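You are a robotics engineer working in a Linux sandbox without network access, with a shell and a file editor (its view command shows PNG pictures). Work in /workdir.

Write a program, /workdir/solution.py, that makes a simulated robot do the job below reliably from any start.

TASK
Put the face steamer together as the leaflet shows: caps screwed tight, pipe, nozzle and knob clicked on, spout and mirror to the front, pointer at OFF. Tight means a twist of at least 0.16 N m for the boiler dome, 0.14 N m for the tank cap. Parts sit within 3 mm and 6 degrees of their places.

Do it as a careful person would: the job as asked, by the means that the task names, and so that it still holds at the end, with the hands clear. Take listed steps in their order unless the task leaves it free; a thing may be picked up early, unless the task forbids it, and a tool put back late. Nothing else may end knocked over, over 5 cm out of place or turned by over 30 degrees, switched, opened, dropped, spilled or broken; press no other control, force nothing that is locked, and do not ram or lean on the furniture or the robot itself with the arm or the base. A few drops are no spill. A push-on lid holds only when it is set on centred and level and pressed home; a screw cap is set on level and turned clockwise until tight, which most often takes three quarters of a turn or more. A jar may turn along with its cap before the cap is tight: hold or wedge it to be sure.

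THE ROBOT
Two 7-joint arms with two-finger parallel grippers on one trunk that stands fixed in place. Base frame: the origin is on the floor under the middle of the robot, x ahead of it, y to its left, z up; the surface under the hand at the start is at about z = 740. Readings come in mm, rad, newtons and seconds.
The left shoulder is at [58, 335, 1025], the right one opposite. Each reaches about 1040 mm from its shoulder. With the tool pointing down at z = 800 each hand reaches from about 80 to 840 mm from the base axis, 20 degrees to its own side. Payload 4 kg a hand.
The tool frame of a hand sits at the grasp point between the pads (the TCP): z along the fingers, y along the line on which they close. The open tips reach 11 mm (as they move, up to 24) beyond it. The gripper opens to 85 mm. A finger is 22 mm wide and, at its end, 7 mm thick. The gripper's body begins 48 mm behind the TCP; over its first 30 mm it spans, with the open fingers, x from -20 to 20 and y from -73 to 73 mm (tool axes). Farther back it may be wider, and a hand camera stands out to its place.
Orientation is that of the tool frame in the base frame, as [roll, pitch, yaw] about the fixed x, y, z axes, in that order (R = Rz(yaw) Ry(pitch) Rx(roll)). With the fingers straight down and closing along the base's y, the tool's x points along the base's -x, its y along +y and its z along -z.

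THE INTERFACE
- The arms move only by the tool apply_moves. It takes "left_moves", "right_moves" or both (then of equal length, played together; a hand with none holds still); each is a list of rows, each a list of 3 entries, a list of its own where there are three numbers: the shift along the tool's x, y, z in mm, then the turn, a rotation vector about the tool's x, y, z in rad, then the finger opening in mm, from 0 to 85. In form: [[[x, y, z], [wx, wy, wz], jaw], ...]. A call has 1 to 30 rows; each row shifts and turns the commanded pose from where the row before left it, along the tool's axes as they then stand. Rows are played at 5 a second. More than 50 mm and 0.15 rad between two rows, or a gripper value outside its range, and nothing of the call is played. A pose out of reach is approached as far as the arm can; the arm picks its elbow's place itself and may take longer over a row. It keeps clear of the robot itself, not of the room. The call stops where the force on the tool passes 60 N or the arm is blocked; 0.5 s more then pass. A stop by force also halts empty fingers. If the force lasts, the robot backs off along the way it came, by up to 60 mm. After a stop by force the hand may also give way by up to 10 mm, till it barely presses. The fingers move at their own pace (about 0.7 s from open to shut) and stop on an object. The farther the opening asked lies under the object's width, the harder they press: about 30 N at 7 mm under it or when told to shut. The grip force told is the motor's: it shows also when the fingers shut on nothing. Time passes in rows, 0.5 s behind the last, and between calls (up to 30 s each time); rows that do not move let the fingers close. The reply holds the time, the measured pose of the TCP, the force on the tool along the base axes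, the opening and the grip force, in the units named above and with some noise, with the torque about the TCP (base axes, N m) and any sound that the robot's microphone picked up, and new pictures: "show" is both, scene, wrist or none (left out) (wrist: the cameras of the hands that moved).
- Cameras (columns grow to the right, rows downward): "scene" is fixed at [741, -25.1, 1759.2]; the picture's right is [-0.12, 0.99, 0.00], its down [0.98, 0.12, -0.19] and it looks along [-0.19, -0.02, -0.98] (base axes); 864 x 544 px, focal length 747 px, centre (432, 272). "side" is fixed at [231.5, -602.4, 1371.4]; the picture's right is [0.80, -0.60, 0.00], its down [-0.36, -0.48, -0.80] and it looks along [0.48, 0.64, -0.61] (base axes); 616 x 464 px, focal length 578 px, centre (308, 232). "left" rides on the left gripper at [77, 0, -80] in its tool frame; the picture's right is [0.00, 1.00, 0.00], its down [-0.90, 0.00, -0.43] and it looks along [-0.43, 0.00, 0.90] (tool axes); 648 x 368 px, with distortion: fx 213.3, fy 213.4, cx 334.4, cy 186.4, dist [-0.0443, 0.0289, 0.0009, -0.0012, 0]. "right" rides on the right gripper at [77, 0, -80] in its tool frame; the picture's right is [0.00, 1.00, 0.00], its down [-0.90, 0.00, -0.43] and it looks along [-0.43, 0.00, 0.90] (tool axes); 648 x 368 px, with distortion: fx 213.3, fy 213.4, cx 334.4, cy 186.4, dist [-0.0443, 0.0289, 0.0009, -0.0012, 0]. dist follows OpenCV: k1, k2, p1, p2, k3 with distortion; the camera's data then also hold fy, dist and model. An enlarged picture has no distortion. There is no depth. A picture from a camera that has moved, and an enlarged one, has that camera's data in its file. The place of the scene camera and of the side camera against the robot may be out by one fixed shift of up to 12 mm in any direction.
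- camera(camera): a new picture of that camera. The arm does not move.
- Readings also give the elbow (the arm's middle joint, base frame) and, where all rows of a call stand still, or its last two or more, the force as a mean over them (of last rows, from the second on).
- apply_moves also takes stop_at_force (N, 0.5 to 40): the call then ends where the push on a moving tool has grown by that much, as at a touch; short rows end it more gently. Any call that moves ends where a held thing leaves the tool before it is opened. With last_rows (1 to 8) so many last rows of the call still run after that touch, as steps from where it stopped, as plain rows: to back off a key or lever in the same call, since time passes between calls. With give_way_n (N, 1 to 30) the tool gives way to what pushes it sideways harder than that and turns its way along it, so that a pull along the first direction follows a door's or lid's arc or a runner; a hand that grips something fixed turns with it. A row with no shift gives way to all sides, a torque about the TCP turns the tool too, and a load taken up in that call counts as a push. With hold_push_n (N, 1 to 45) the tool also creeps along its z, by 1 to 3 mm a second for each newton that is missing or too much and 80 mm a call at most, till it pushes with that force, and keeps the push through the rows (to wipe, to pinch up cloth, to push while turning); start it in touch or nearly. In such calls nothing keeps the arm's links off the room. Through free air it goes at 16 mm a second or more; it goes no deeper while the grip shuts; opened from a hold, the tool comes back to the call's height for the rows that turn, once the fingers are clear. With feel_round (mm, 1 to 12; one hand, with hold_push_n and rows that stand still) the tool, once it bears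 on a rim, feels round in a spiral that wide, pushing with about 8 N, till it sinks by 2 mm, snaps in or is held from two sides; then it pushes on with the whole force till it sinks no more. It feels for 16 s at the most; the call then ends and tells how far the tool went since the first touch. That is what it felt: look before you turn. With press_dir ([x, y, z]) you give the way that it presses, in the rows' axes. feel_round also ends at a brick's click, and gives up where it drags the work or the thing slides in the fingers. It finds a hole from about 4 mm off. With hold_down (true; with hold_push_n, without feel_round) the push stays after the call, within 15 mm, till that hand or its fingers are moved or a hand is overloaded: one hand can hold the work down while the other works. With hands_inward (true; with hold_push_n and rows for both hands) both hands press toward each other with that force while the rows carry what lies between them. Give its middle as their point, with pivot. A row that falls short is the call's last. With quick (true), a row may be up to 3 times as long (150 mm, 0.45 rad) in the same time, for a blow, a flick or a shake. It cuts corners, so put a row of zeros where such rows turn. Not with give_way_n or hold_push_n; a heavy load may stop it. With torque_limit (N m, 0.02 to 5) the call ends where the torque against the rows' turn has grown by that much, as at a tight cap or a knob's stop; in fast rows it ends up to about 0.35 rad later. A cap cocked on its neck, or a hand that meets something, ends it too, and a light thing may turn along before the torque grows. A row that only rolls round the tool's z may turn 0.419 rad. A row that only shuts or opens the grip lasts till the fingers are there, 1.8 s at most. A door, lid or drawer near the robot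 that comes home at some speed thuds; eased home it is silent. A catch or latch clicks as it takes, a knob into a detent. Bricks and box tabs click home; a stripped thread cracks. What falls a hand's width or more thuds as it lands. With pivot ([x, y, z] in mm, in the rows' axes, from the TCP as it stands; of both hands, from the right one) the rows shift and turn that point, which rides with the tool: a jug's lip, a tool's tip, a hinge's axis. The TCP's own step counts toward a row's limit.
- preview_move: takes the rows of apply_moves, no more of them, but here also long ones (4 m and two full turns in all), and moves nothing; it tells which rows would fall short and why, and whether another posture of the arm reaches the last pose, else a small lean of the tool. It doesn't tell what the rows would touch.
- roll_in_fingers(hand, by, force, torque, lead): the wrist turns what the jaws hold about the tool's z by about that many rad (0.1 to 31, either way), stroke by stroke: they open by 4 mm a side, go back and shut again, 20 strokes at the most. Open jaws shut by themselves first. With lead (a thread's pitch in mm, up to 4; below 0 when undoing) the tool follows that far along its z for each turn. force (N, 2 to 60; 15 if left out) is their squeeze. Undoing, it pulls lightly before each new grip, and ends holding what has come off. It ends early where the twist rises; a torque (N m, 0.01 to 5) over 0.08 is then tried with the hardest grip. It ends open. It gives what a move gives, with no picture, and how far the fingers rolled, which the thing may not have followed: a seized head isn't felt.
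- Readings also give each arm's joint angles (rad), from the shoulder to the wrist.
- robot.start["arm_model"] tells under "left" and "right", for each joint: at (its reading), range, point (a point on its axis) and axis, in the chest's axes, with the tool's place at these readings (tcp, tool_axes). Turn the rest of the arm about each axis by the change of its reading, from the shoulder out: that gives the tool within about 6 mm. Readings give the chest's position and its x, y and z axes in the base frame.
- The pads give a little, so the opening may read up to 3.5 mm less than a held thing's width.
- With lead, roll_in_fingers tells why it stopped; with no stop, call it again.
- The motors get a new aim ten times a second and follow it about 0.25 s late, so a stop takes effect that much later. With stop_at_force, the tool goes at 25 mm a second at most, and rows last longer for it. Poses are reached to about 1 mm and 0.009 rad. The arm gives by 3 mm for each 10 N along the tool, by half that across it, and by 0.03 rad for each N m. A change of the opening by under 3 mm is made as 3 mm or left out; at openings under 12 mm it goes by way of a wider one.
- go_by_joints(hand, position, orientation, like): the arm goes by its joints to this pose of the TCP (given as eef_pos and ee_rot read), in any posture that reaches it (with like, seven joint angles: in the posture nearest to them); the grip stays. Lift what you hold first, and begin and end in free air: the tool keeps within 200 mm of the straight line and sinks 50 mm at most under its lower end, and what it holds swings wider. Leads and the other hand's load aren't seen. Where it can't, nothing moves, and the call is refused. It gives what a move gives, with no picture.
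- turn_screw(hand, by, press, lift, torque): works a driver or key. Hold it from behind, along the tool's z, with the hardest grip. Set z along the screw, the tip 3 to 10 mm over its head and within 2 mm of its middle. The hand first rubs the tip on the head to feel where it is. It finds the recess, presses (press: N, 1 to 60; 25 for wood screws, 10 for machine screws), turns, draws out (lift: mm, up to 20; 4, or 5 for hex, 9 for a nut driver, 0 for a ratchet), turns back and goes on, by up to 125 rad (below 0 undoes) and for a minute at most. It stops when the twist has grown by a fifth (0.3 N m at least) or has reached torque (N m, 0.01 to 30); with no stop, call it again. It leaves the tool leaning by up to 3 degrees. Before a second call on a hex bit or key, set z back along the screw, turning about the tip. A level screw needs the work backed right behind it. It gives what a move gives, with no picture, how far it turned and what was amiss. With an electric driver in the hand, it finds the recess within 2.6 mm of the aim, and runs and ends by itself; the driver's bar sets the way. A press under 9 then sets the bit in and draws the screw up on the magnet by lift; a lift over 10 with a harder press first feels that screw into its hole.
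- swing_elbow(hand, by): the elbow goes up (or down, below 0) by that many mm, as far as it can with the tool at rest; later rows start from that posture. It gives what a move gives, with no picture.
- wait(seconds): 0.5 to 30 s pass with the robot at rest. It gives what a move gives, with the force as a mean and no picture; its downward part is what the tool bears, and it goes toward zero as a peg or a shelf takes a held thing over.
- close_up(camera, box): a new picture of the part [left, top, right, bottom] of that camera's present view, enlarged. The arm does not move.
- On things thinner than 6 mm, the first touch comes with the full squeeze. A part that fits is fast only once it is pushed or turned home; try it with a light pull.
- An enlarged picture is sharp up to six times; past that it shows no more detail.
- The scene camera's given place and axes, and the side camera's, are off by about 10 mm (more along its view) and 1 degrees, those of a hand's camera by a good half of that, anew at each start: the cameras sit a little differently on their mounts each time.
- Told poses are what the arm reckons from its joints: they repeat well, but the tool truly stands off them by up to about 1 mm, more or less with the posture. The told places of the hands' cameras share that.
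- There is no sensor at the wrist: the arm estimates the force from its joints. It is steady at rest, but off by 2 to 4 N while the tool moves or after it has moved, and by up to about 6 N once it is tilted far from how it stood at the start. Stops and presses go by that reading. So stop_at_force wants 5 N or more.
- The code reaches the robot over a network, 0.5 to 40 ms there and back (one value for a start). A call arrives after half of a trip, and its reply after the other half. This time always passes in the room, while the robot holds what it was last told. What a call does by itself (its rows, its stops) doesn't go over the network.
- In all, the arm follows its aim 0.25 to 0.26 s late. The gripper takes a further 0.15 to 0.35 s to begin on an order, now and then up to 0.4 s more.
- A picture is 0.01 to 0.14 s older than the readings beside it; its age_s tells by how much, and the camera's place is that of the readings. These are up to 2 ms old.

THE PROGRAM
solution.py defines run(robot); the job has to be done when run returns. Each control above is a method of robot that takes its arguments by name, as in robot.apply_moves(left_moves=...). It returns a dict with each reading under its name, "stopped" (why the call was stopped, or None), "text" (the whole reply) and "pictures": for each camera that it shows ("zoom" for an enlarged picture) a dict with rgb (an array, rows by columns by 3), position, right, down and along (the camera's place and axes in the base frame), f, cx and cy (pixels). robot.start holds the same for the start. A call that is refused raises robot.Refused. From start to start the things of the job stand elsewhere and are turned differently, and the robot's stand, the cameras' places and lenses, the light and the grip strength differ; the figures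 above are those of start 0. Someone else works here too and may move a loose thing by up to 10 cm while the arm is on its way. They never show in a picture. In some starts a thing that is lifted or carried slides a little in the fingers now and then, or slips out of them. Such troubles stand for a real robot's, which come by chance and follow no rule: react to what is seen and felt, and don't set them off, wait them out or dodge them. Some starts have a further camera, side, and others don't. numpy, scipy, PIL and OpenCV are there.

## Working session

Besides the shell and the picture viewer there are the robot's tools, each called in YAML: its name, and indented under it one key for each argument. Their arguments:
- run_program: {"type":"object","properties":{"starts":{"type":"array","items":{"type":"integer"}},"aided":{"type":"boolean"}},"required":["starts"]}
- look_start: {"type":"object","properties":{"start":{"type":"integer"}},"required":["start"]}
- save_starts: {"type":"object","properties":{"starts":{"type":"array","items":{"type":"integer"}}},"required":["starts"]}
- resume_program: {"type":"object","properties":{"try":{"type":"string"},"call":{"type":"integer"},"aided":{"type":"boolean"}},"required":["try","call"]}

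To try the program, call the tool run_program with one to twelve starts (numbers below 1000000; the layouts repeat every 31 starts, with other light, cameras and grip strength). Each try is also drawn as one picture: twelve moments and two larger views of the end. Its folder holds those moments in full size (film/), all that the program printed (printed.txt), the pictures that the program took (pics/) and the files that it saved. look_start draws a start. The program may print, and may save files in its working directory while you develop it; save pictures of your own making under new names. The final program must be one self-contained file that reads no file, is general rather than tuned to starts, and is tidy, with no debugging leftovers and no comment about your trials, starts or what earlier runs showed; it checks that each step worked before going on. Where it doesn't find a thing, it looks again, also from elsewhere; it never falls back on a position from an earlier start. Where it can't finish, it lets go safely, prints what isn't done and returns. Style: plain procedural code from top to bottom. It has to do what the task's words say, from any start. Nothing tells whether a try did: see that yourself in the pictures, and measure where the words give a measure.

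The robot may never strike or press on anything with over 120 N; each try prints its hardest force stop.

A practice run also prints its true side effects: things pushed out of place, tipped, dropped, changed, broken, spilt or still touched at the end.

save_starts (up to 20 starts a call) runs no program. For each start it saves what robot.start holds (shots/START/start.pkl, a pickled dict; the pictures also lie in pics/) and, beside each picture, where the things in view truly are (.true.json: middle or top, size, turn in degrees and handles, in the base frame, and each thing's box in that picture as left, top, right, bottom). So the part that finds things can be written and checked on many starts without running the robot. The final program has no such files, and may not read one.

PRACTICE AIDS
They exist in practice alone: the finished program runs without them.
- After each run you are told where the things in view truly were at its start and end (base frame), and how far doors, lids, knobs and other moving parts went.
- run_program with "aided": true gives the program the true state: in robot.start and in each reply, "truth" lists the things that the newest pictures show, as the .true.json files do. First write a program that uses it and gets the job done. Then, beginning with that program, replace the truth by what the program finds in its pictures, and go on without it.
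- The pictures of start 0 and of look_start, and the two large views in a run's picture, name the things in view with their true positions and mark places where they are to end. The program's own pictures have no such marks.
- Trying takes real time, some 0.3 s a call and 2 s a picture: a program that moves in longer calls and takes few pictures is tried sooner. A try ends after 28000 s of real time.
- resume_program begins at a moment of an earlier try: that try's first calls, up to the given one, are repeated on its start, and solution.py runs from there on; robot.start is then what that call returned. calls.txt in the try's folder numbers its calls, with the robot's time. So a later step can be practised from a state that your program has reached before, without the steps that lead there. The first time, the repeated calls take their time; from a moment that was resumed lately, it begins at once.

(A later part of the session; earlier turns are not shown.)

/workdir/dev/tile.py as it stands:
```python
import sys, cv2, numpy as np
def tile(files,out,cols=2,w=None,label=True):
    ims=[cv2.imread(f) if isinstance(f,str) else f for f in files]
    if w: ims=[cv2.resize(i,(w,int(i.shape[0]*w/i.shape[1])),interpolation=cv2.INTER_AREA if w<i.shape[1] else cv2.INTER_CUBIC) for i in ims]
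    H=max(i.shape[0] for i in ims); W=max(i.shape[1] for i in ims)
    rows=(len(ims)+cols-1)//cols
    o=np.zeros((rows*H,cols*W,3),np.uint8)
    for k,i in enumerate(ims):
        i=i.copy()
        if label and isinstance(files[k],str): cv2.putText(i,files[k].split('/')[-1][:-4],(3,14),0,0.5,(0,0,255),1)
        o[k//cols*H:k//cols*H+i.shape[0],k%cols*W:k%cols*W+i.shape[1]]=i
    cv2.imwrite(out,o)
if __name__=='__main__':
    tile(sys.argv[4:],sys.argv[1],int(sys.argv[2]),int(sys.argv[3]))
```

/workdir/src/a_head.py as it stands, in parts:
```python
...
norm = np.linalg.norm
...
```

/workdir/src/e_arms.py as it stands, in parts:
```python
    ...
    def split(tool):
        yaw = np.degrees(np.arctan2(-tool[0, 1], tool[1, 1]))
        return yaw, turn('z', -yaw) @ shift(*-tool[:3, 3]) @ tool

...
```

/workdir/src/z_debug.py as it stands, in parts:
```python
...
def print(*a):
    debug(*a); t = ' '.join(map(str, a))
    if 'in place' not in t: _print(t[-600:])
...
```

```bash
cd /workdir && cat dev/part.sh; for s in 93 94 95 100; do echo "#### $s"; dev/part.sh 018_start$s tank 45 ; done
```

```text
#!/bin/bash
# part.sh run part [maxlines] [pattern to drop]
awk -v p="===== $2 " 'index($0,p){f=1;print;next} /=====/{f=0} f' runs/$1/dbg.txt | grep -v "${4:-spot \|miss \|  held \|  housing \|pin down\|  aim \|force on the tool}" | cut -c1-165 | head -${3:-30}
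#### 93
[133 340] ===== tank real 640 cpu 99
[133 340] plan tank right cost 1.3 w 51.6 lean 0 tilt 0->0 tool 0/0->0/0 wind 95->27 bend 42->76  
[138 353]   hover 0.38 [ 0.66 -0.23  0.4  -0.01 -0.06  0.17] true-est [ 1.1  0.2 -0.7] tilt 0/0 yaw -180
[141 358]   grip 51.90 27.30 [ 0.65  0.44  0.28 -0.01  0.11 -0.01]
[143 362]    ! DROPPED tank [ 566.92 -214.79  832.29]
[153 380] inspect tank [528. 212. 744.] score 0.17 [503.49 245.11 774.33] true-est [  12.6 -500.1   15.5] tilt 0/90 yaw -94
[153 380] plan tank left cost 12.1 w 51.2 lean -45 tilt 90->0 tool -45/1->45/0 wind 147->30 bend 81->48 staged 
[155 396]   doubt tank 0.06
[156 396] missing tank 0.11 true-est [  12.9 -500.4   15.4] tilt 0/90 yaw -94
[164 413] inspect tank [528. 212. 744.] score 0.19 [564.59 188.09 774.35] true-est [  -1.4 -485.    23.2] tilt 0/99 yaw 175
[164 413] plan tank right cost 13.1 w 51.2 lean -65 tilt 99->0 tool -34/-13->65/0 wind 83->18 bend 56->69 staged 
[167 436]   doubt tank 0.14
[168 436] missing tank 0.15 true-est [  -0.8 -484.4   23.3] tilt 0/100 yaw 177
[176 455] inspect tank [528. 212. 744.] score 0.17 [503.43 244.74 773.47] true-est [  12.6 -499.8   16.4] tilt 0/90 yaw -94
[176 455] plan tank left cost 12.4 w 51.2 lean -45 tilt 90->0 tool -45/0->45/0 wind 147->30 bend 82->48 staged 
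[178 471]   doubt tank 0.07
[179 471] missing tank 0.10 true-est [  12.9 -500.    16.4] tilt 0/90 yaw -94
[187 488] inspect tank [528. 212. 744.] score 0.14 [566.95 179.5  783.27] true-est [  -3.  -478.7    8.9] tilt 0/93 yaw -4
[187 488] plan tank right cost 11.6 w 51.2 lean -55 tilt 93->0 tool -38/-2->55/0 wind 105->27 bend 41->61 staged 
[190 510]   doubt tank 0.10
[191 510] missing tank 0.12 true-est [   1.7 -480.2    9.2] tilt 0/93 yaw -4
[199 529] inspect tank [528. 212. 744.] score 0.17 [567.81 187.3  773.18] true-est [  -4.9 -485.9   26.3] tilt 0/102 yaw -3
[199 529] plan tank right cost 13.3 w 51.2 lean -65 tilt 102->0 tool -36/-11->65/0 wind 90->18 bend 54->69 staged 
[202 552]   doubt tank 0.14
[205 555]   hover 0.06 [ 5.57  0.09  1.04  0.52 -1.65  0.2 ] true-est [  -0.1 -476.7   26.3] tilt 0/104 yaw -4
[213 573] inspect tank [528. 212. 744.] score 0.14 [566.97 179.94 782.93] true-est [  -3.  -479.1    8.4] tilt 0/92 yaw -4
[213 573] plan tank right cost 11.4 w 51.2 lean -55 tilt 92->0 tool -37/-3->55/0 wind 101->27 bend 43->61 staged 
[216 596]   doubt tank 0.11
[217 596] missing tank 0.13 true-est [  -2.9 -480.1    8.4] tilt 0/92 yaw -4
[225 615] inspect tank [528. 212. 744.] score 0.19 [482.15 183.79 764.58] true-est [ -10.1 -486.8   25.1] tilt 0/90 yaw 176
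[225 615] plan tank left cost 14.5 w 51.2 lean -65 tilt 90->0 tool -24/14->65/0 wind 179->25 bend 78->77 staged 
[227 630]   doubt tank 0.05
[228 630] missing tank 0.05 true-est [ -10.2 -487.1   25.1] tilt 0/90 yaw 176
[236 649] inspect tank [528. 212. 744.] score 0.21 [507.45 159.24 768.33] true-est [  12.7 -505.5   29.3] tilt 0/100 yaw -94
[236 649] plan tank left cost 14.6 w 51.2 lean 85 tilt 100->90 tool 15/3->5/-0 wind 76->89 bend 38->38 staged 
[240 666]   hover 0.22 [ 3.73  0.99 -2.29  0.86  0.44  0.45] true-est [   9.5 -502.1   29.4] tilt 0/98 yaw -94
[243 672]   grip 43.10 0.10 [-0.03 -0.96 -0.11  0.23 -0.32 -0.23]
[254 692] inspect tank [528. 212. 744.] score 0.17 [567.79 187.67 773.13] true-est [  -4.9 -486.2   26.4] tilt 0/102 yaw -3
[254 692] plan tank right cost 13.3 w 51.2 lean -65 tilt 102->0 tool -36/-10->65/0 wind 90->18 bend 53->69 staged 
[257 714]   doubt tank 0.13
[260 717]   hover 0.06 [-0.4   0.56 -0.28  0.68  0.09  0.05] true-est [  -0.9 -482.8   26.5] tilt 0/104 yaw -4
[268 736] inspect tank [528. 212. 744.] score 0.19 [564.73 187.96 773.24] true-est [  -1.5 -484.9   24.3] tilt 0/99 yaw -5
[268 736] plan tank right cost 13.1 w 51.2 lean -65 tilt 99->0 tool -34/-12->65/0 wind 84->18 bend 54->69 staged 
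[271 762]   doubt tank 0.15
[272 762] missing tank 0.13 true-est [  -1.1 -484.1   24.3] tilt 0/99 yaw -4
#### 94
[74 163] ===== tank real 332 cpu 37
[74 163] plan tank right cost 2.4 w 51.6 lean 8 tilt 0->0 tool -8/0->-8/0 wind 116->50 bend 47->70  
[79 175]   hover 0.34 [0.11 0.13 0.2  0.02 0.04 0.05] true-est [-1.   0.3 -0.3] tilt 0/0 yaw 180
[82 181]   grip 52.00 28.10 [-0.25  0.44 -0.81 -0.01 -0.14 -0.19]
[84 183]    ! DROPPED tank [ 531.48 -210.29  815.67]
[94 202] inspect tank [528. 304. 744.] score 0.11 [506.92 249.08 765.78] true-est [  12.9 -527.1   24.1] tilt 0/90 yaw 89
[94 202] plan tank left cost 14.1 w 51.2 lean 55 tilt 90->0 tool 35/0->-55/0 wind 38->154 bend 53->83 staged 
[98 223]   hover 0.21 [-3.84  0.01  2.83  0.12 -0.13  0.17] true-est [   7.9 -535.    24.3] tilt 0/90 yaw 90
[111 247] inspect tank [528. 300. 744.] score 0.16 [508.98 248.5  762.28] true-est [  10.7 -526.5   27. ] tilt 0/89 yaw -90
[111 247] plan tank left cost 17.8 w 51.2 lean 45 tilt 89->0 tool 44/7->-45/0 wind 41->154 bend 65->79 staged 
[115 266]   hover 0.16 [ 4.4  -0.36  4.38 -0.07  0.01  0.03] true-est [   4.4 -535.1   27.3] tilt 0/89 yaw -90
[128 289] inspect tank [528. 304. 744.] score 0.11 [507.36 248.76 765.27] true-est [  12.8 -526.8   24.6] tilt 0/90 yaw 89
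[128 289] plan tank left cost 18.3 w 51.2 lean 75 tilt 90->90 tool 15/-1->15/-0 wind 60->53 bend 37->38 staged 
[132 309]   hover 0.25 [-3.91 -0.01  2.45  0.22 -0.01  0.33] true-est [   8.  -528.8   24.8] tilt 0/90 yaw 90
[135 314]   grip 43.20 0.00 [-0.28  0.13  0.19 -0.13  0.23  0.15]
[146 334] inspect tank [528. 304. 744.] score 0.13 [511.45 248.77 765.8 ] true-est [   8.9 -526.6   28.5] tilt 0/95 yaw -91
[146 334] plan tank left cost 20.5 w 51.2 lean 105 tilt 95->90 tool -10/6->-15/-0 wind 106->119 bend 47->34 staged 
[150 352]   hover 0.14 [ 6.88 -0.46  0.36  0.   -1.16  0.13] true-est [   5.7 -526.2   28.7] tilt 0/95 yaw -92
[153 357]   grip 43.20 0.00 [-0.03  0.31 -0.54  0.06  0.13  0.04]
[164 377] inspect tank [528. 304. 744.] score 0.15 [508.72 248.87 762.94] true-est [  10.9 -526.8   26.4] tilt 0/89 yaw -90
[164 377] plan tank left cost 21.5 w 51.2 lean 65 tilt 89->0 tool 24/7->-65/0 wind 58->159 bend 54->79 staged 
[168 395]   hover 0.16 [ 5.65 -0.4   1.98  0.17  0.22  0.08] true-est [   6.3 -532.3   26.6] tilt 0/89 yaw -90
[171 400]   grip 43.20 0.00 [ 0.29  0.37 -0.21 -0.2   0.3   0.26]
[182 420] inspect tank [528. 304. 744.] score 0.13 [569.2  273.34 774.26] true-est [  -3.4 -505.1   26.1] tilt 0/103 yaw 179
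[182 420] plan tank right cost 12.6 w 51.2 lean -65 tilt 103->0 tool -38/-7->65/0 wind 87->43 bend 65->82 staged 
[184 442]    ! right hand out of reach, approached as far as the arm can: row 26 (row 26: the arm would meet the other arm; short by 19.0 mm and 0.035 rad)
[186 443]   doubt tank 0.05
[187 443] missing tank 0.07 true-est [  -8.4 -503.4   25.6] tilt 0/104 yaw -176
[195 462] inspect tank [528. 304. 744.] score 0.15 [508.7  249.19 764.02] true-est [  11.  -527.2   25.5] tilt 0/89 yaw -90
[195 462] plan tank left cost 22.1 w 51.2 lean 115 tilt 89->90 tool -25/7->-25/-0 wind 125->137 bend 55->40 staged 
[197 478]   doubt tank 0.16
[200 481]   hover 0.02 [ 0.59  0.18  0.72  0.34 -0.26 -0.2 ] true-est [  11.9 -527.8   25.4] tilt 0/89 yaw -91
[209 498] inspect tank [528. 304. 744.] score 0.15 [508.83 249.09 763.  ] true-est [  10.8 -527.1   26.7] tilt 0/90 yaw 90
[209 498] plan tank left cost 22.2 w 51.2 lean 115 tilt 90->90 tool -25/7->-25/-0 wind 124->137 bend 55->40 staged 
[211 515]   doubt tank 0.17
[214 518]   hover 0.02 [-0.44 -0.04  0.98 -0.02  0.49 -0.09] true-est [  11.8 -527.5   26.7] tilt 0/89 yaw 89
[223 535] inspect tank [528. 300. 744.] score 0.15 [508.64 248.76 762.91] true-est [  11.  -526.7   26.1] tilt 0/89 yaw 90
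[223 535] plan tank left cost 22.0 w 51.2 lean 115 tilt 89->90 tool -26/7->-25/-0 wind 125->137 bend 55->40 staged 
[225 551]   doubt tank 0.15
[228 554]   hover 0.04 [-10.72   1.08   3.44   0.46   6.72   0.3 ] true-est [   6.2 -527.7   26. ] tilt 0/88 yaw 83
[237 571] inspect tank [528. 304. 744.] score 0.11 [508.73 249.43 762.37] true-est [  10.8 -527.4   26.6] tilt 0/89 yaw -90
[237 571] plan tank left cost 22.0 w 51.2 lean 115 tilt 89->90 tool -26/7->-25/-0 wind 125->137 bend 56->40 staged 
[239 587]   doubt tank 0.12
[240 587] missing tank 0.14 true-est [  12.4 -529.4   26.5] tilt 0/89 yaw -90
[248 602] inspect tank [528. 304. 744.] score 0.10 [507.08 248.88 764.96] true-est [  12.6 -526.9   25.3] tilt 0/90 yaw 90
#### 95
[75 167] ===== tank real 322 cpu 35
[75 167] plan tank right cost 1.0 w 51.6 lean 0 tilt 0->0 tool 0/0->0/0 wind 99->33 bend 41->70  
[80 179]   hover 0.36 [ 0.19 -0.15  0.2   0.   -0.02 -0.14] true-est [-1.4 -0.5 -0.1] tilt 0/0 yaw -90
[83 185]   grip 52.00 27.20 [ 0.72  0.95 -0.08 -0.23  0.22 -0.01]
[85 189]    ! DROPPED tank [ 547.22 -170.93  823.74]
[95 207] inspect tank [520. 268. 744.] score 0.18 [504.75 300.19 763.98] true-est [   8.9 -512.4   29.1] tilt 0/94 yaw 93
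[95 207] plan tank right cost 15.2 w 51.2 lean 55 tilt 94->0 tool 39/-6->-55/0 wind 87->201 bend 37->57 staged 
[100 236]   hover 0.30 [-1.87  0.19 -3.    0.12  0.56 -0.02] true-est [   5.7 -512.    29.1] tilt 0/94 yaw 93
[103 242]   grip 43.20 0.10 [0.59 0.56 0.41 0.26 0.44 0.02]
[114 263] inspect tank [520. 268. 744.] score 0.19 [500.55 217.05 768.46] true-est [   8.8 -520.6   27.4] tilt 0/97 yaw -87
[114 263] plan tank left cost 16.7 w 51.2 lean 65 tilt 97->90 tool 32/7->25/-0 wind 49->43 bend 55->36 staged 
[118 283]   hover 0.28 [ 4.75 -0.28 -0.31  0.1  -1.06  0.22] true-est [   5.2 -519.1   27.5] tilt 0/97 yaw -88
[121 289]   grip 42.80 0.00 [-0.09  0.41 -0.89 -0.16  0.01 -0.28]
[132 308] inspect tank [524. 268. 744.] score 0.19 [504.97 300.12 763.53] true-est [   8.7 -512.3   29.6] tilt 0/94 yaw 93
[132 308] plan tank right cost 16.4 w 51.2 lean 35 tilt 94->0 tool 58/-7->-35/0 wind 45->146 bend 46->82 staged 
[137 335]   hover 0.31 [-4.8  -0.76  3.5  -0.13  0.55 -0.53] true-est [   5.7 -509.8   29.6] tilt 0/94 yaw 93
[140 341]   grip 43.20 0.10 [ 0.51 -0.18 -0.5  -0.14 -0.12 -0.07]
[151 363] inspect tank [520. 268. 744.] score 0.19 [504.4  296.78 761.92] true-est [   8.8 -508.9   25.9] tilt 0/87 yaw -87
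[151 363] plan tank left cost 14.4 w 51.2 lean -65 tilt 87->0 tool -22/6->65/0 wind 126->23 bend 57->88 staged 
[153 379]   doubt tank 0.11
[156 382]   hover 0.13 [ 3.83 -1.01  1.88 -1.39  0.65  0.09] true-est [   7.7 -510.4   25.9] tilt 0/86 yaw -88
[159 387]   grip 42.80 0.00 [ 1.39 -0.51 -0.12 -0.21  0.33 -0.04]
[170 407] inspect tank [520. 268. 744.] score 0.20 [500.83 215.92 767.61] true-est [   8.3 -519.7   26.5] tilt 0/95 yaw 93
[170 407] plan tank left cost 18.4 w 51.2 lean 85 tilt 95->90 tool 10/7->5/-0 wind 76->58 bend 45->33 staged 
[174 425]   hover 0.31 [-0.72 -0.24 -0.03 -0.39  0.87 -0.12] true-est [   9.4 -519.5   26.5] tilt 0/94 yaw 92
[177 431]   grip 42.80 0.10 [ 0.87 -0.4  -0.5   0.26  0.07  0.36]
[188 451] inspect tank [524. 268. 744.] score 0.19 [558.47 240.18 771.64] true-est [  -1.6 -499.5   21.6] tilt 0/94 yaw 2
[188 451] plan tank right cost 11.1 w 51.2 lean -55 tilt 94->0 tool -38/-12->55/0 wind 89->22 bend 67->57 staged 
[190 473]    ! right hand out of reach, approached as far as the arm can: row 25 (row 25: the arm would meet the other arm; short by 14.0 mm and 0.017 rad)
[191 473]   doubt tank 0.11
[192 473] missing tank 0.14 true-est [   1.1 -495.4   21.7] tilt 0/94 yaw 3
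[200 492] inspect tank [524. 268. 744.] score 0.18 [505.72 299.28 768.24] true-est [   8.1 -511.5   25.2] tilt 0/94 yaw -87
[200 492] plan tank right cost 17.6 w 51.2 lean 75 tilt 94->90 tool 19/-6->15/-0 wind 127->79 bend 54->36 staged 
[205 517]   hover 0.22 [ 1.15  0.05 -1.43  0.18 -0.57  0.34] true-est [   5.7 -516.9   25.3] tilt 0/94 yaw -87
[208 523]   grip 43.20 0.10 [ 0.04  0.11  0.25  0.08 -0.01  0.18]
[219 545] inspect tank [520. 268. 744.] score 0.19 [504.44 299.21 767.34] true-est [   9.4 -511.4   26.2] tilt 0/94 yaw -87
[219 545] plan tank right cost 21.2 w 51.2 lean 55 tilt 94->0 tool 39/-7->-55/0 wind 85->202 bend 38->57 staged 
[224 572]   hover 0.27 [ 4.78  0.78  0.63  0.36 -0.56 -0.25] true-est [   5.4 -506.9   26.3] tilt 0/95 yaw -87
[227 578]   grip 43.20 0.10 [ 0.73  0.11  0.94 -0.26  0.23 -0.09]
[237 600] inspect tank [520. 268. 744.] score 0.18 [504.75 300.3  762.7 ] true-est [   9.  -512.5   30.2] tilt 0/94 yaw 93
[237 600] plan tank right cost 21.7 w 51.2 lean 85 tilt 94->90 tool 9/-5->5/-0 wind 138->101 bend 71->38 staged 
[242 626]   hover 0.20 [-0.88 -0.17  0.69 -0.07  0.65  0.12] true-est [   7.1 -515.    30.2] tilt 0/94 yaw 93
[245 631]   grip 43.20 0.10 [ 0.11  0.16 -0.03 -0.27 -0.23  0.1 ]
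[256 653] inspect tank [520. 268. 744.] score 0.18 [504.45 300.25 764.51] true-est [   8.9 -512.4   28.3] tilt 0/94 yaw -87
[256 653] plan tank left cost 21.7 w 51.2 lean -85 tilt 94->90 tool -9/5->-5/0 wind 111->165 bend 45->39 staged 
#### 100
[68 153] ===== tank real 319 cpu 37
[68 153] plan tank right cost 1.5 w 51.6 lean 0 tilt 0->0 tool -0/0->0/0 wind 102->36 bend 44->77  
[73 165]   hover 0.34 [ 0.02 -0.07  0.2  -0.   -0.02 -0.15] true-est [-0.4  0.7 -0.2] tilt 0/0 yaw -180
[76 172]   grip 52.00 25.20 [ 0.01 -0.16 -0.15 -0.2   0.17  0.18]
[78 174]    ! DROPPED tank [ 573.18 -257.69  821.56]
[88 193] inspect tank [572. 204. 744.] score 0.13 [615.68 172.01 777.27] true-est [ -28.8 -494.7   14.6] tilt 0/92 yaw -16
[88 193] plan tank right cost 11.4 w 51.2 lean -55 tilt 92->0 tool -37/-0->55/0 wind 100->19 bend 36->52 staged 
[91 217]   doubt tank 0.10
[92 217] missing tank 0.12 true-est [ -24.  -496.1   14.9] tilt 0/93 yaw -16
[100 236] inspect tank [572. 204. 744.] score 0.14 [554.75 233.04 768.09] true-est [ -17.1 -513.2   22.4] tilt 0/91 yaw 74
[100 236] plan tank right cost 13.6 w 51.2 lean 45 tilt 91->0 tool 46/-2->-45/0 wind 68->137 bend 46->76 staged 
[105 262]   hover 0.27 [-2.58 -0.02 -1.69 -0.02  0.62 -0.05] true-est [ -20.8 -513.8   22.5] tilt 0/91 yaw 74
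[108 268]   grip 43.20 0.10 [-0.2   0.61  0.11  0.03 -0.16 -0.21]
[118 289] inspect tank [572. 208. 744.] score 0.13 [615.96 174.2  782.72] true-est [ -29.1 -496.9    8.7] tilt 0/92 yaw 164
[118 289] plan tank right cost 11.2 w 51.2 lean -55 tilt 92->0 tool -37/-4->55/0 wind 93->33 bend 41->62 staged 
[121 312]   doubt tank 0.12
[122 312] missing tank 0.14 true-est [ -28.6 -497.1    8.8] tilt 0/92 yaw 164
[130 330] inspect tank [572. 208. 744.] score 0.14 [550.68 176.85 762.1 ] true-est [ -55.6 -506.2   27.7] tilt 0/90 yaw -16
[130 330] plan tank left cost 16.0 w 51.2 lean -65 tilt 90->0 tool -24/14->65/0 wind 183->26 bend 86->80 staged 
[132 345]   doubt tank 0.06
[133 345] missing tank 0.05 true-est [ -55.4 -505.6   27.6] tilt 0/90 yaw -16
[141 364] inspect tank [572. 208. 744.] score 0.13 [615.69 174.49 783.44] true-est [ -28.8 -497.2    8. ] tilt 0/92 yaw -16
[141 364] plan tank right cost 11.2 w 51.2 lean -55 tilt 92->0 tool -37/-5->55/0 wind 92->33 bend 42->62 staged 
[144 387]   doubt tank 0.13
[145 387] missing tank 0.14 true-est [ -28.1 -497.1    8.1] tilt 0/92 yaw -16
[153 406] inspect tank [572. 208. 744.] score 0.19 [531.56 174.57 764.07] true-est [ -36.4 -504.    25.6] tilt 0/90 yaw -16
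[153 406] plan tank left cost 14.6 w 51.2 lean -65 tilt 90->0 tool -24/11->65/0 wind 186->28 bend 87->81 staged 
[155 420]   doubt tank 0.04
[156 420] missing tank 0.04 true-est [ -36.6 -504.9   25.6] tilt 0/90 yaw -16
[164 439] inspect tank [572. 208. 744.] score 0.19 [531.55 174.62 764.42] true-est [ -36.4 -504.    25.3] tilt 0/90 yaw -16
[164 439] plan tank left cost 14.6 w 51.2 lean -65 tilt 90->0 tool -24/11->65/0 wind 186->28 bend 87->81 staged 
[166 453]   doubt tank 0.04
[167 453] missing tank 0.04 true-est [ -37.2 -504.9   25.4] tilt 0/90 yaw -16
[175 472] inspect tank [572. 208. 744.] score 0.13 [559.33 176.63 772.96] true-est [ -64.2 -506.    16.9] tilt 0/90 yaw -16
[175 472] plan tank left cost 15.7 w 51.2 lean -65 tilt 90->0 tool -23/19->65/0 wind 179->26 bend 87->80 staged 
[177 488]   doubt tank 0.09
[178 488] missing tank 0.06 true-est [ -63.9 -507.3   16.8] tilt 0/90 yaw -16
[186 506] inspect tank [572. 208. 744.] score 0.19 [531.66 174.5  763.73] true-est [ -36.5 -503.9   26.1] tilt 0/90 yaw -16
[186 506] plan tank left cost 14.6 w 51.2 lean -65 tilt 90->0 tool -24/11->65/0 wind 186->28 bend 88->81 staged 
[188 523]   doubt tank 0.04
[189 523] missing tank 0.04 true-est [ -37.  -504.8   26.1] tilt 0/90 yaw -16
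[197 542] inspect tank [568. 204. 744.] score 0.11 [553.95 174.96 759.39] true-est [ -58.7 -505.1   27.9] tilt 0/87 yaw 163
[197 542] plan tank right cost 15.2 w 51.2 lean 115 tilt 87->90 tool -28/-9->-25/-0 wind 62->130 bend 57->63 staged 
[200 566]   doubt tank 0.12
[201 566] missing tank 0.14 true-est [ -60.5 -505.    27.8] tilt 0/87 yaw 164
```

```bash
cd /workdir && ls runs/018_start94 | head -30; ls runs/018_start94/pics | head -40; grep -n "spot" runs/018_start94/dbg.txt | head -8; cat dev/sim0.py; cat dev/view.py
```

```text
calls.txt
dbg.txt
film
film.png
heat_104_tank.png
heat_121_tank.png
heat_139_tank.png
heat_157_tank.png
heat_175_tank.png
heat_189_tank.png
heat_202_tank.png
heat_216_tank.png
heat_230_tank.png
heat_242_tank.png
heat_268_tank.png
heat_281_tank.png
heat_294_tank.png
heat_308_tank.png
heat_322_tank.png
heat_336_tank.png
heat_349_tank.png
heat_363_tank.png
heat_375_tank.png
heat_393_ring.png
heat_441_basket.png
heat_486_cucumber.png
heat_49_cup.png
heat_524_dome.png
heat_611_knob.png
heat_668_vial.png
000_left.json
000_left.png
000_right.json
000_right.png
000_scene.json
000_scene.png
000_side.json
000_side.png
006_scene.json
006_scene.png
009_zoom.json
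009_zoom.png
011_zoom.json
011_zoom.png
014_zoom.json
014_zoom.png
016_zoom.json
016_zoom.png
019_zoom.json
019_zoom.png
020_zoom.json
020_zoom.png
025_zoom.json
025_zoom.png
027_zoom.json
027_zoom.png
030_zoom.json
030_zoom.png
032_zoom.json
032_zoom.png
035_zoom.json
035_zoom.png
036_zoom.json
036_zoom.png
040_zoom.json
040_zoom.png
043_zoom.json
043_zoom.png
054_zoom.json
054_zoom.png
44:[49 113]   spot [564. 196. 760.] 0.70
45:[49 113]   spot [588. 188. 812.] 0.43
46:[49 113]   spot [252. 460. 760.] 0.10
47:[49 113]   spot [576. 152. 760.] 0.10
74:[87 188]   spot [528. 304. 764.] 0.18
75:[87 188]   spot [540. 260. 764.] 0.07
76:[87 188]   spot [572. 316. 764.] 0.05
82:[104 234]   spot [528. 300. 764.] 0.18
import pickle,sys,glob,json,time
for f in sorted(glob.glob('/workdir/src/[a-y]_*.py')): exec(compile(open(f).read(),f,'exec'))
np.set_printoptions(precision=2,suppress=True,linewidth=190)
def debug(*a): pass
OLD=dict(cucumber='chunk',nozzle='head',filter='cartridge',battery='pack')
def load(s):
    st=pickle.load(open(f'/workdir/shots/{s}/start.pkl','rb')); T={}; trays=[]
    for f in glob.glob(f'/workdir/shots/{s}/pics/*.true.json'):
        for t in json.load(open(f))['things']:
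            if 'size' in t: T[t['name']]=t
    def pose(t):
        c=np.array(t['centre'],float); c[2]=t['foot_top_z'][0] if 'foot_top_z' in t else c[2]-t['size'][2]/2; return shift(*c)@turn('z',t['yaw'])
    L={n.split()[-1]:pose(t) for n,t in T.items()}
    vars(job).update(robot=Record(start=st),readings=dict(st),housing=L['housing'],trays=[pose(t) for n,t in T.items() if n.endswith('tray')],
        loose={n:L[OLD.get(n,n)]@shift(y=10*(n=='nozzle')) for n in PARTS if OLD.get(n,n) in L},fitted={},last_seen={},lost_at={},clicks=0)
    job.arms=[make_arm('left',1),make_arm('right',-1)]
def logview(v):
    pic=dict(v['pic']); pic['rgb']=cv2.imdecode(v['png'],1)
    view=make_view(pic,v['mount'],v.get('white')); view.blockers=[(finger_shape(v['w']),v['tool'])]; view.rgb=pic['rgb']; view.log=dict(fits=[])
    vars(job).update(housing=v['housing'],loose=dict(v['loose']),fitted=dict(v['fitted']),trays=v['trays'])
    return view
def logs(*dirs):
    for d in dirs:
        vs=pickle.load(open(d+'/log.pkl','rb'))['views']; W={}
        for h in ('left','right'):
            w=[make_view({**v['pic'],'rgb':cv2.imdecode(v['png'],1)}).white for v in [v for v in vs if v['hand']==h][:4]]
            if w: W[h]=np.median([x/x[1] for x in w],0).astype(np.float32)
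        for v in vs:
            v['run']=d; v.setdefault('white',W[v['hand']]); yield v
def debug_fit(*a): pass
def truth_error(*a): return ''

exec([b for b in open('/workdir/src/z_debug.py').read().split('def ') if b.startswith('debug_plan')][0].join(['def ','']))
# view.py run_dir out cols width call... : pictures of a run with the fitted outlines
import sys,pickle,cv2,numpy as np
sys.path.insert(0,'/workdir/dev')
from tile import tile
L=pickle.load(open(sys.argv[1]+'/log.pkl','rb'))
plain='-p' in sys.argv
calls=[int(a) for a in sys.argv[5:] if a!='-p']; ims=[]
for v in L['views']:
    if v['call'] not in calls: continue
    im=cv2.cvtColor(cv2.imdecode(v['png'],1),cv2.COLOR_RGB2BGR); k=2
    im=cv2.resize(im,None,fx=k,fy=k,interpolation=cv2.INTER_CUBIC)
    if not plain:
        for name,pose,q,px,good in v['fits']:
            for p,g in zip(px,good): cv2.circle(im,(int((p[0]+.5)*k),int((p[1]+.5)*k)),1,(0,255,0) if g else (0,0,255),-1)
    cv2.putText(im,'%d %s'%(v['call'],' '.join('%s %.2f'%(f[0],f[2]) for f in v['fits'])),(5,30),0,1,(255,0,255),2)
    ims.append(im)
tile(ims,sys.argv[2],int(sys.argv[3]),int(sys.argv[4]))
```

```bash
cd /workdir && ls runs/018_start94/pics | grep scene.png | head -5; python3 - <<'E'
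import cv2,numpy as np,glob
r='runs/018_start94/'
s=sorted(glob.glob(r+'pics/*scene.png'))
ims=[cv2.imread(s[1]),cv2.imread(s[3]),cv2.imread(r+'heat_86_tank.png')]
ims=[i[:,100:760] for i in ims]
cv2.imwrite('/tmp/a.png',np.hstack(ims))
print(s[:5])
E
```

```text
000_scene.png
006_scene.png
063_scene.png
1028_scene.png
108_scene.png[ WARN:0@0.045] global loadsave.cpp:275 findDecoder imread_('runs/018_start94/heat_86_tank.png'): can't open/read file: check file path/integrity
Traceback (most recent call last):
  File "<stdin>", line 5, in <module>
TypeError: 'NoneType' object is not subscriptable
```

View /tmp/a.png

```text
The path /tmp/a.png does not exist. Please provide a valid path.
```

```bash
cd /workdir && ls runs/018_start94/ | grep heat_.._; ls runs/018_start94/pics | grep 'scene.png' | sort -n | head -6; python3 - <<'E'
import cv2,numpy as np,glob
r='runs/018_start94/'
s=sorted(glob.glob(r+'pics/*scene.png'),key=lambda f:int(f.split('/')[-1].split('_')[0]))
ims=[cv2.imread(s[1]),cv2.imread(s[3]),cv2.imread(r+'heat_87_tank.png')]
ims=[i[:,100:760] for i in ims]
cv2.imwrite('/tmp/a.png',np.hstack(ims))
print(s[:5])
E
```

```text
heat_49_cup.png
heat_87_tank.png
000_scene.png
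006_scene.png
063_scene.png
108_scene.png
128_scene.png
147_scene.png
['runs/018_start94/pics/000_scene.png', 'runs/018_start94/pics/006_scene.png', 'runs/018_start94/pics/063_scene.png', 'runs/018_start94/pics/108_scene.png', 'runs/018_start94/pics/128_scene.png']
```

View /tmp/a.png

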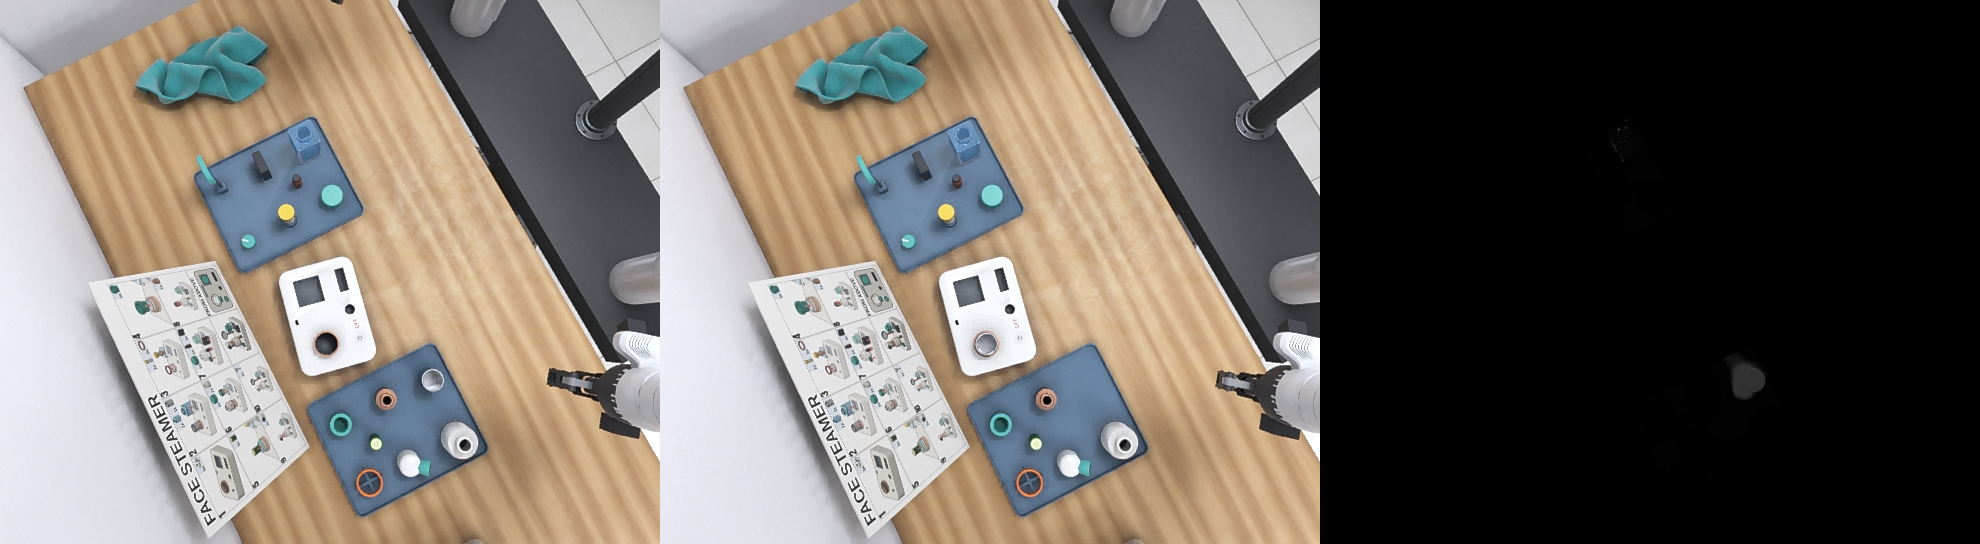

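```bash
cd /workdir && cat > dev/t_scores.py <<'E'
import sys,re,glob,collections,numpy as np
T=collections.defaultdict(list);F=collections.defaultdict(list)
for d in sys.argv[1:]:
    try: txt=open(d+'/dbg.txt').read()
    except: txt=open(d+'/printed.txt').read()
    seen=set()
    for m in re.finditer(r'inspect (\w+) \[(.*?)\] score ([\d.]+) \[(.*?)\] true-est \[(.*?)\] tilt (\S+)/(\d+)',txt):
        n,s=m[1],float(m[3]); e=np.array(m[5].split(),float); p=np.array(m[4].split(),float)
        key=(n,tuple((np.array(m[2].split(),float)/30).round()),np.linalg.norm(e)<8)
        if key in seen: continue
        seen.add(key)
        (T if np.linalg.norm(e)<8 else F)[n].append('%.2f%s'%(s,('/%s:%s'%(m[6],m[7]) if np.linalg.norm(e)<8 else '(%d)'%np.linalg.norm(e))))
for n in set(T)|set(F):
    print(n,'\n  T',' '.join(sorted(T[n])),'\n  F',' '.join(sorted(F[n])[::-1][:14]))
E
python3 dev/t_scores.py runs/01[678]_*
```

```text
filter 
  T 0.37/0:0 0.47/0:0 0.51/94:94 0.53/6:6 0.54/86:85 0.60/104:104 0.62/86:85 
  F 
nozzle 
  T 0.56/0:0 0.63/0:0 0.66/0:0 0.66/93:93 0.68/0:0 0.69/0:0 0.71/0:0 0.72/0:0 0.73/0:0 0.74/0:0 0.78/0:0 
  F 0.11(280) 0.00(1059)
cap 
  T 0.44/0:0 0.46/0:0 0.46/0:1 0.49/0:0 0.50/0:0 0.54/0:0 0.62/14:14 
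  F 0.12(438) 0.11(416) 0.10(368) 0.08(362)
mirror 
  T 0.36/90:89 0.41/95:94 0.43/79:79 0.45/79:79 0.45/81:80 0.47/81:81 0.48/90:90 0.49/79:79 0.49/95:94 0.52/99:98 0.56/79:78 0.57/90:91 
  F 0.10(394)
tank 
  T 0.26/0:0 0.34/83:83 0.36/0:0 0.36/0:0 0.36/90:90 0.39/0:0 
  F 0.19(506) 0.18(513) 0.17(516) 0.17(500) 0.13(495) 0.11(527) 0.11(501) 0.10(506) 0.09(528)
dome 
  T 0.40/0:0 0.45/0:0 0.46/0:0 0.50/0:0 0.53/0:0 0.54/0:0 0.55/0:0 0.57/90:90 
  F 0.20(19) 0.19(338) 0.15(346) 0.14(366) 0.14(352) 0.14(338) 0.13(440) 0.00(993) 0.00(992) 0.00(990) 0.00(1009)
pipe 
  T 0.31/0:0 0.34/90:90 0.36/0:0 0.36/90:90 0.38/0:0 0.39/0:0 0.40/0:0 0.40/90:90 0.47/90:90 0.48/22:22 
  F 0.04(699) 0.04(366) 0.04(251)
battery 
  T 0.25/0:0 0.34/0:0 0.34/90:89 0.36/0:0 0.36/7:7 0.37/0:0 0.39/0:0 0.39/90:90 0.40/0:0 0.40/0:0 0.41/84:84 0.41/90:90 0.41/90:92 0.48/90:90 
  F 0.07(829) 0.06(272) 0.04(478) 0.00(1039)
cucumber 
  T 0.15/90:82 0.22/0:2 0.23/0:0 0.24/90:89 0.25/0:0 0.26/0:0 0.30/0:0 0.30/90:89 0.31/90:89 0.32/0:0 
  F 0.00(1065) 0.00(1055) 0.00(1055) 0.00(1055) 0.00(1055) 0.00(1055) 0.00(1055) 0.00(1055) 0.00(1055) 0.00(1055) 0.00(1038)
ring 
  T 0.32/0:0 0.33/50:50 0.35/60:60 0.37/58:58 0.38/0:0 0.39/0:0 0.39/0:0 0.40/8:9 0.42/0:0 0.46/0:0 0.48/0:0 0.50/0:0 
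  F 0.04(121) 0.02(453) 0.00(1123) 0.00(1117) 0.00(1116) 0.00(1089) 0.00(1084) 0.00(1084) 0.00(1081) 0.00(1081)
knob 
  T 0.34/176:177 0.45/90:90 0.50/0:0 0.54/0:0 0.54/0:0 0.55/0:1 0.57/0:0 0.58/0:0 0.58/0:1 0.68/0:0 
  F 0.00(215) 0.00(1102) 0.00(1091) 0.00(1037)
vial 
  T 0.17/0:0 0.24/0:0 0.26/90:91 0.27/90:90 0.33/0:0 0.33/90:91 0.36/0:0 0.39/0:0 
  F 0.01(156) 0.00(994) 0.00(985) 0.00(985) 0.00(985) 0.00(955) 0.00(953) 0.00(853) 0.00(311) 0.00(1001) 0.00(1001)
basket 
  T 0.44/0:0 0.45/0:0 0.47/0:0 0.53/0:0 0.57/0:0 0.57/46:46 0.58/0:0 
  F 0.08(811) 0.08(779)
cup 
  T 0.36/0:0 0.36/0:0 0.38/0:0 0.38/0:0 0.38/9:9 0.40/9:9 0.42/90:90 0.49/72:72 0.56/99:99 
  F 0.28(399) 0.21(461) 0.20(420) 0.18(378) 0.16(390)
```

```bash
cd /workdir && dev/part.sh 018_start93 dome 22; dev/part.sh 018_start95 vial 22;  dev/part.sh 018_start97 ring 30
```

```text
[531 1434] ===== dome real 2524 cpu 415
[531 1434] plan dome left cost 0.3 w 60.0 lean 0 tilt 0->0 tool -0/-0->0/0 wind 40->63 bend 38->72  
[535 1442]   hover 0.54 [-0.33 -0.05  0.55 -0.03 -0.02  0.  ] true-est [ 0.7  0.7 -0.9] tilt 0/0 yaw 0
[538 1449]   grip 59.60 21.90 [ 0.09 -0.27  1.11 -0.07  0.03  0.03]
[540 1453]    ! DROPPED dome [623.   134.22 854.77]
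[550 1472] inspect dome [568. 324. 744.] score 0.20 [542.77 354.04 766.84] true-est [ -8.3  13.5 -11.3] tilt 129/52 yaw 0
[550 1472] plan dome left cost 3.7 w 60.0 lean 8 tilt 52->0 tool 28/34->-8/0 wind 15->70 bend 92->66  
[555 1496]   hover 0.23 [ 1.3  -1.08 -0.41 -2.57 -2.6  -2.04] true-est [ -7.5  13.1 -11.6] tilt 129/50 yaw 0
[558 1503]   grip 60.10 21.70 [-0.39  0.21  0.69  0.07  0.15 -0.01]
[561 1510]        chose 0.25 w 59.60 true-est [ -0.1  -0.5 -17.5] tilt 179/1 yaw 0
[563 1512]        chose 0.19 w 59.60 true-est [ -2.1  -0.2 -19.2] tilt 179/1 yaw 0
[565 1513]        chose 0.27 w 59.60 true-est [ -0.1   0.5 -18.7] tilt 179/0 yaw 0
[567 1515]        chose 0.27 w 59.60 true-est [  0.    0.7 -18.8] tilt 179/1 yaw 0
[569 1516]        chose 0.25 w 59.60 true-est [  0.3   0.5 -18.6] tilt 179/1 yaw 0
[571 1518]        chose 0.25 w 59.60 true-est [ -0.2  -0.1 -19.4] tilt 179/1 yaw 0
[574 1525]        chose 0.26 w 59.20 true-est [ -7.3  12.4 -11.9] tilt 130/50 yaw 0
[576 1529]   set down [-0.24 -1.39 -0.04  0.28  0.    0.31]
[585 1546] inspect dome [559.51 328.87 744.  ] score 0.20 [534.44 350.03 765.47] true-est [ -3.7  14.4 -11.2] tilt 129/49 yaw 0
[585 1546] plan dome left cost 3.9 w 60.0 lean -12 tilt 49->0 tool -31/21->12/0 wind 112->93 bend 82->69  
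[589 1566]   hover 0.37 [-4.05 -1.34  2.39 -1.94  4.77  3.64] true-est [ -3.9  17.7 -13.6] tilt 129/49 yaw 0
[592 1574]   grip 60.10 21.90 [ 1.08 -0.65  0.05  0.2   0.27  0.08]
[595 1579]        chose 0.13 w 60.10 true-est [  2.1   1.7 -22.6] tilt 174/0 yaw 0
[687 1669] ===== vial real 2946 cpu 404
[687 1669] plan vial right cost 0.0 w 19.6 lean 0 tilt 0->0 tool 0/-0->0/0 wind 45->41 bend 45->63  
[690 1677] plan vial right cost 0.4 w 19.6 lean 0 tilt 0->0 tool 0/-0->0/0 wind 75->41 bend 45->63  
[693 1689] plan vial right cost 0.6 w 19.6 lean 0 tilt 0->0 tool 0/0->0/0 wind 15->41 bend 45->63  
[695 1693]   doubt battery 0.22
[697 1700] plan vial right cost 1.2 w 19.6 lean 0 tilt 0->0 tool 0/-0->0/0 wind 105->41 bend 45->63  
[699 1706]   doubt cap 0.07
[700 1706] missing cap 0.12 true-est [-0.5 -0.7  0.3] tilt 0/0 yaw 0
[708 1723] inspect cap [ 604. -516.  740.] score 0.08 [ 603.57 -494.35  758.05] true-est [-78.8 353.7  -1.7] tilt 0/83 yaw 0
[715 1746] inspect cap [ 511.9  -138.46  744.  ] score 0.50 [ 511.97 -137.94  742.79] true-est [-1.  -1.1  1.2] tilt 0/0 yaw 0
[715 1746] plan vial right cost 1.2 w 19.6 lean 0 tilt 0->0 tool 0/0->0/0 wind 105->41 bend 45->63  
[717 1756]   doubt cap 0.10
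[718 1756] missing cap 0.14 true-est [-0.4 -0.8  0.6] tilt 0/0 yaw 0
[726 1774] inspect cap [ 664. -528.  740.] score 0.12 [ 667.54 -555.28  763.18] true-est [-165.7  405.7   -5.4] tilt 0/89 yaw 0
[733 1796] inspect cap [ 512.01 -137.94  744.  ] score 0.51 [ 512.12 -137.98  743.01] true-est [-1.1 -1.   1. ] tilt 0/0 yaw 0
[733 1796] plan vial right cost 1.2 w 19.6 lean 0 tilt 0->0 tool 0/0->0/0 wind 105->41 bend 45->63  
[735 1806]   doubt cap 0.10
[736 1806] missing cap 0.16 true-est [-0.7 -0.6  0.6] tilt 0/0 yaw 0
[744 1823] inspect cap [ 664. -528.  740.] score 0.12 [ 665.39 -553.35  763.58] true-est [-163.5  403.7   -5.8] tilt 0/89 yaw 0
[751 1846] inspect cap [ 512.11 -138.    744.  ] score 0.51 [ 512.06 -137.89  742.94] true-est [-1.1 -1.1  1.1] tilt 0/0 yaw 0
[751 1846] plan vial right cost 1.2 w 19.6 lean 0 tilt 0->0 tool 0/0->0/0 wind 105->41 bend 45->63  
[753 1857]   doubt cap 0.13
[208 469] ===== ring real 889 cpu 99
[208 469] plan ring left cost 0.7 w 6.4 lean 0 tilt 0->0 tool 0/0->0/0 wind 54->48 bend 73->72  
[213 484]   hover 0.50 [ 0.46  0.13 -0.2  -0.    0.01  0.  ] true-est [-0.8  0.2 -0.2] tilt 0/0 yaw 0
[216 488]   grip 6.40 24.00 [-0.28  0.05 -0.7  -0.02  0.39  0.  ]
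[218 492]    ! DROPPED ring [682.57  76.93 830.3 ]
[228 511] inspect ring [ 392. -488.  740.] score 0 [0. 0. 0.] true-est [738. 222. 763.] tilt 60/0 yaw 0
[236 533] inspect ring [765.78 271.77 744.  ] score 0 [0. 0. 0.] true-est [738. 222. 763.] tilt 60/0 yaw 0
[242 548] inspect ring [732. 232. 744.] score 0.35 [736.08 219.32 765.11] true-est [-0.9  0.6 -0.2] tilt 60/60 yaw 0
[242 548] plan ring left cost 16.9 w 5.3 lean -65 tilt 60->0 tool 10/32->65/0 wind 162->31 bend 38->80 staged 
[244 568]   doubt cucumber 0.13
[245 568] missing cucumber 0.09 true-est [-0.4  0.4 -0.2] tilt 0/0 yaw 0
[253 587] inspect cucumber [ 244. -480.  740.] score 0 [0. 0. 0.] true-est [719. 208. 744.] tilt 0/0 yaw 0
[260 608] inspect cucumber [719.02 207.43 744.  ] score 0.22 [720.33 206.94 744.21] true-est [-0.7  1.1 -0.2] tilt 0/2 yaw 0
[260 608] plan ring left cost 16.9 w 5.3 lean -65 tilt 60->0 tool 10/32->65/0 wind 162->31 bend 38->80 staged 
[262 626]   doubt cucumber 0.14
[263 626] missing cucumber 0.10 true-est [-0.4  1.5 -0.4] tilt 0/2 yaw 0
[271 645] inspect cucumber [ 360. -608.  740.] score 0 [0. 0. 0.] true-est [719. 208. 744.] tilt 0/0 yaw 0
[278 666] inspect cucumber [719.72 206.93 744.  ] score 0.26 [719.23 206.94 743.83] true-est [-0.2  1.1  0.2] tilt 0/0 yaw 0
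[278 666] plan ring left cost 16.9 w 5.3 lean -65 tilt 60->0 tool 10/32->65/0 wind 162->31 bend 38->80 staged 
[280 684]   doubt cucumber 0.16
[281 684] missing cucumber 0.08 true-est [-0.6  0.8  0. ] tilt 0/0 yaw 0
[289 703] inspect cucumber [ 360. -608.  740.] score 0 [0. 0. 0.] true-est [719. 208. 744.] tilt 0/0 yaw 0
[296 725] inspect cucumber [719.19 206.94 744.  ] score 0.23 [718.85 207.27 743.81] true-est [0.  0.8 0.2] tilt 0/0 yaw 0
[296 725] plan ring left cost 16.9 w 5.3 lean -65 tilt 60->0 tool 10/32->65/0 wind 162->31 bend 38->80 staged 
[298 744]   doubt cucumber 0.15
[299 744] missing cucumber 0.10 true-est [ 0.1  1.5 -0.1] tilt 0/0 yaw 0
[307 763] inspect cucumber [ 288. -516.  740.] score 0 [0. 0. 0.] true-est [719. 208. 744.] tilt 0/0 yaw 0
[314 784] inspect cucumber [718.97 207.16 744.  ] score 0.25 [719.32 207.12 743.62] true-est [-0.2  0.9  0.4] tilt 0/0 yaw 0
[314 784] plan ring left cost 16.9 w 5.3 lean -65 tilt 60->0 tool 10/32->65/0 wind 162->31 bend 38->80 staged 
[316 805]   doubt cucumber 0.16
```

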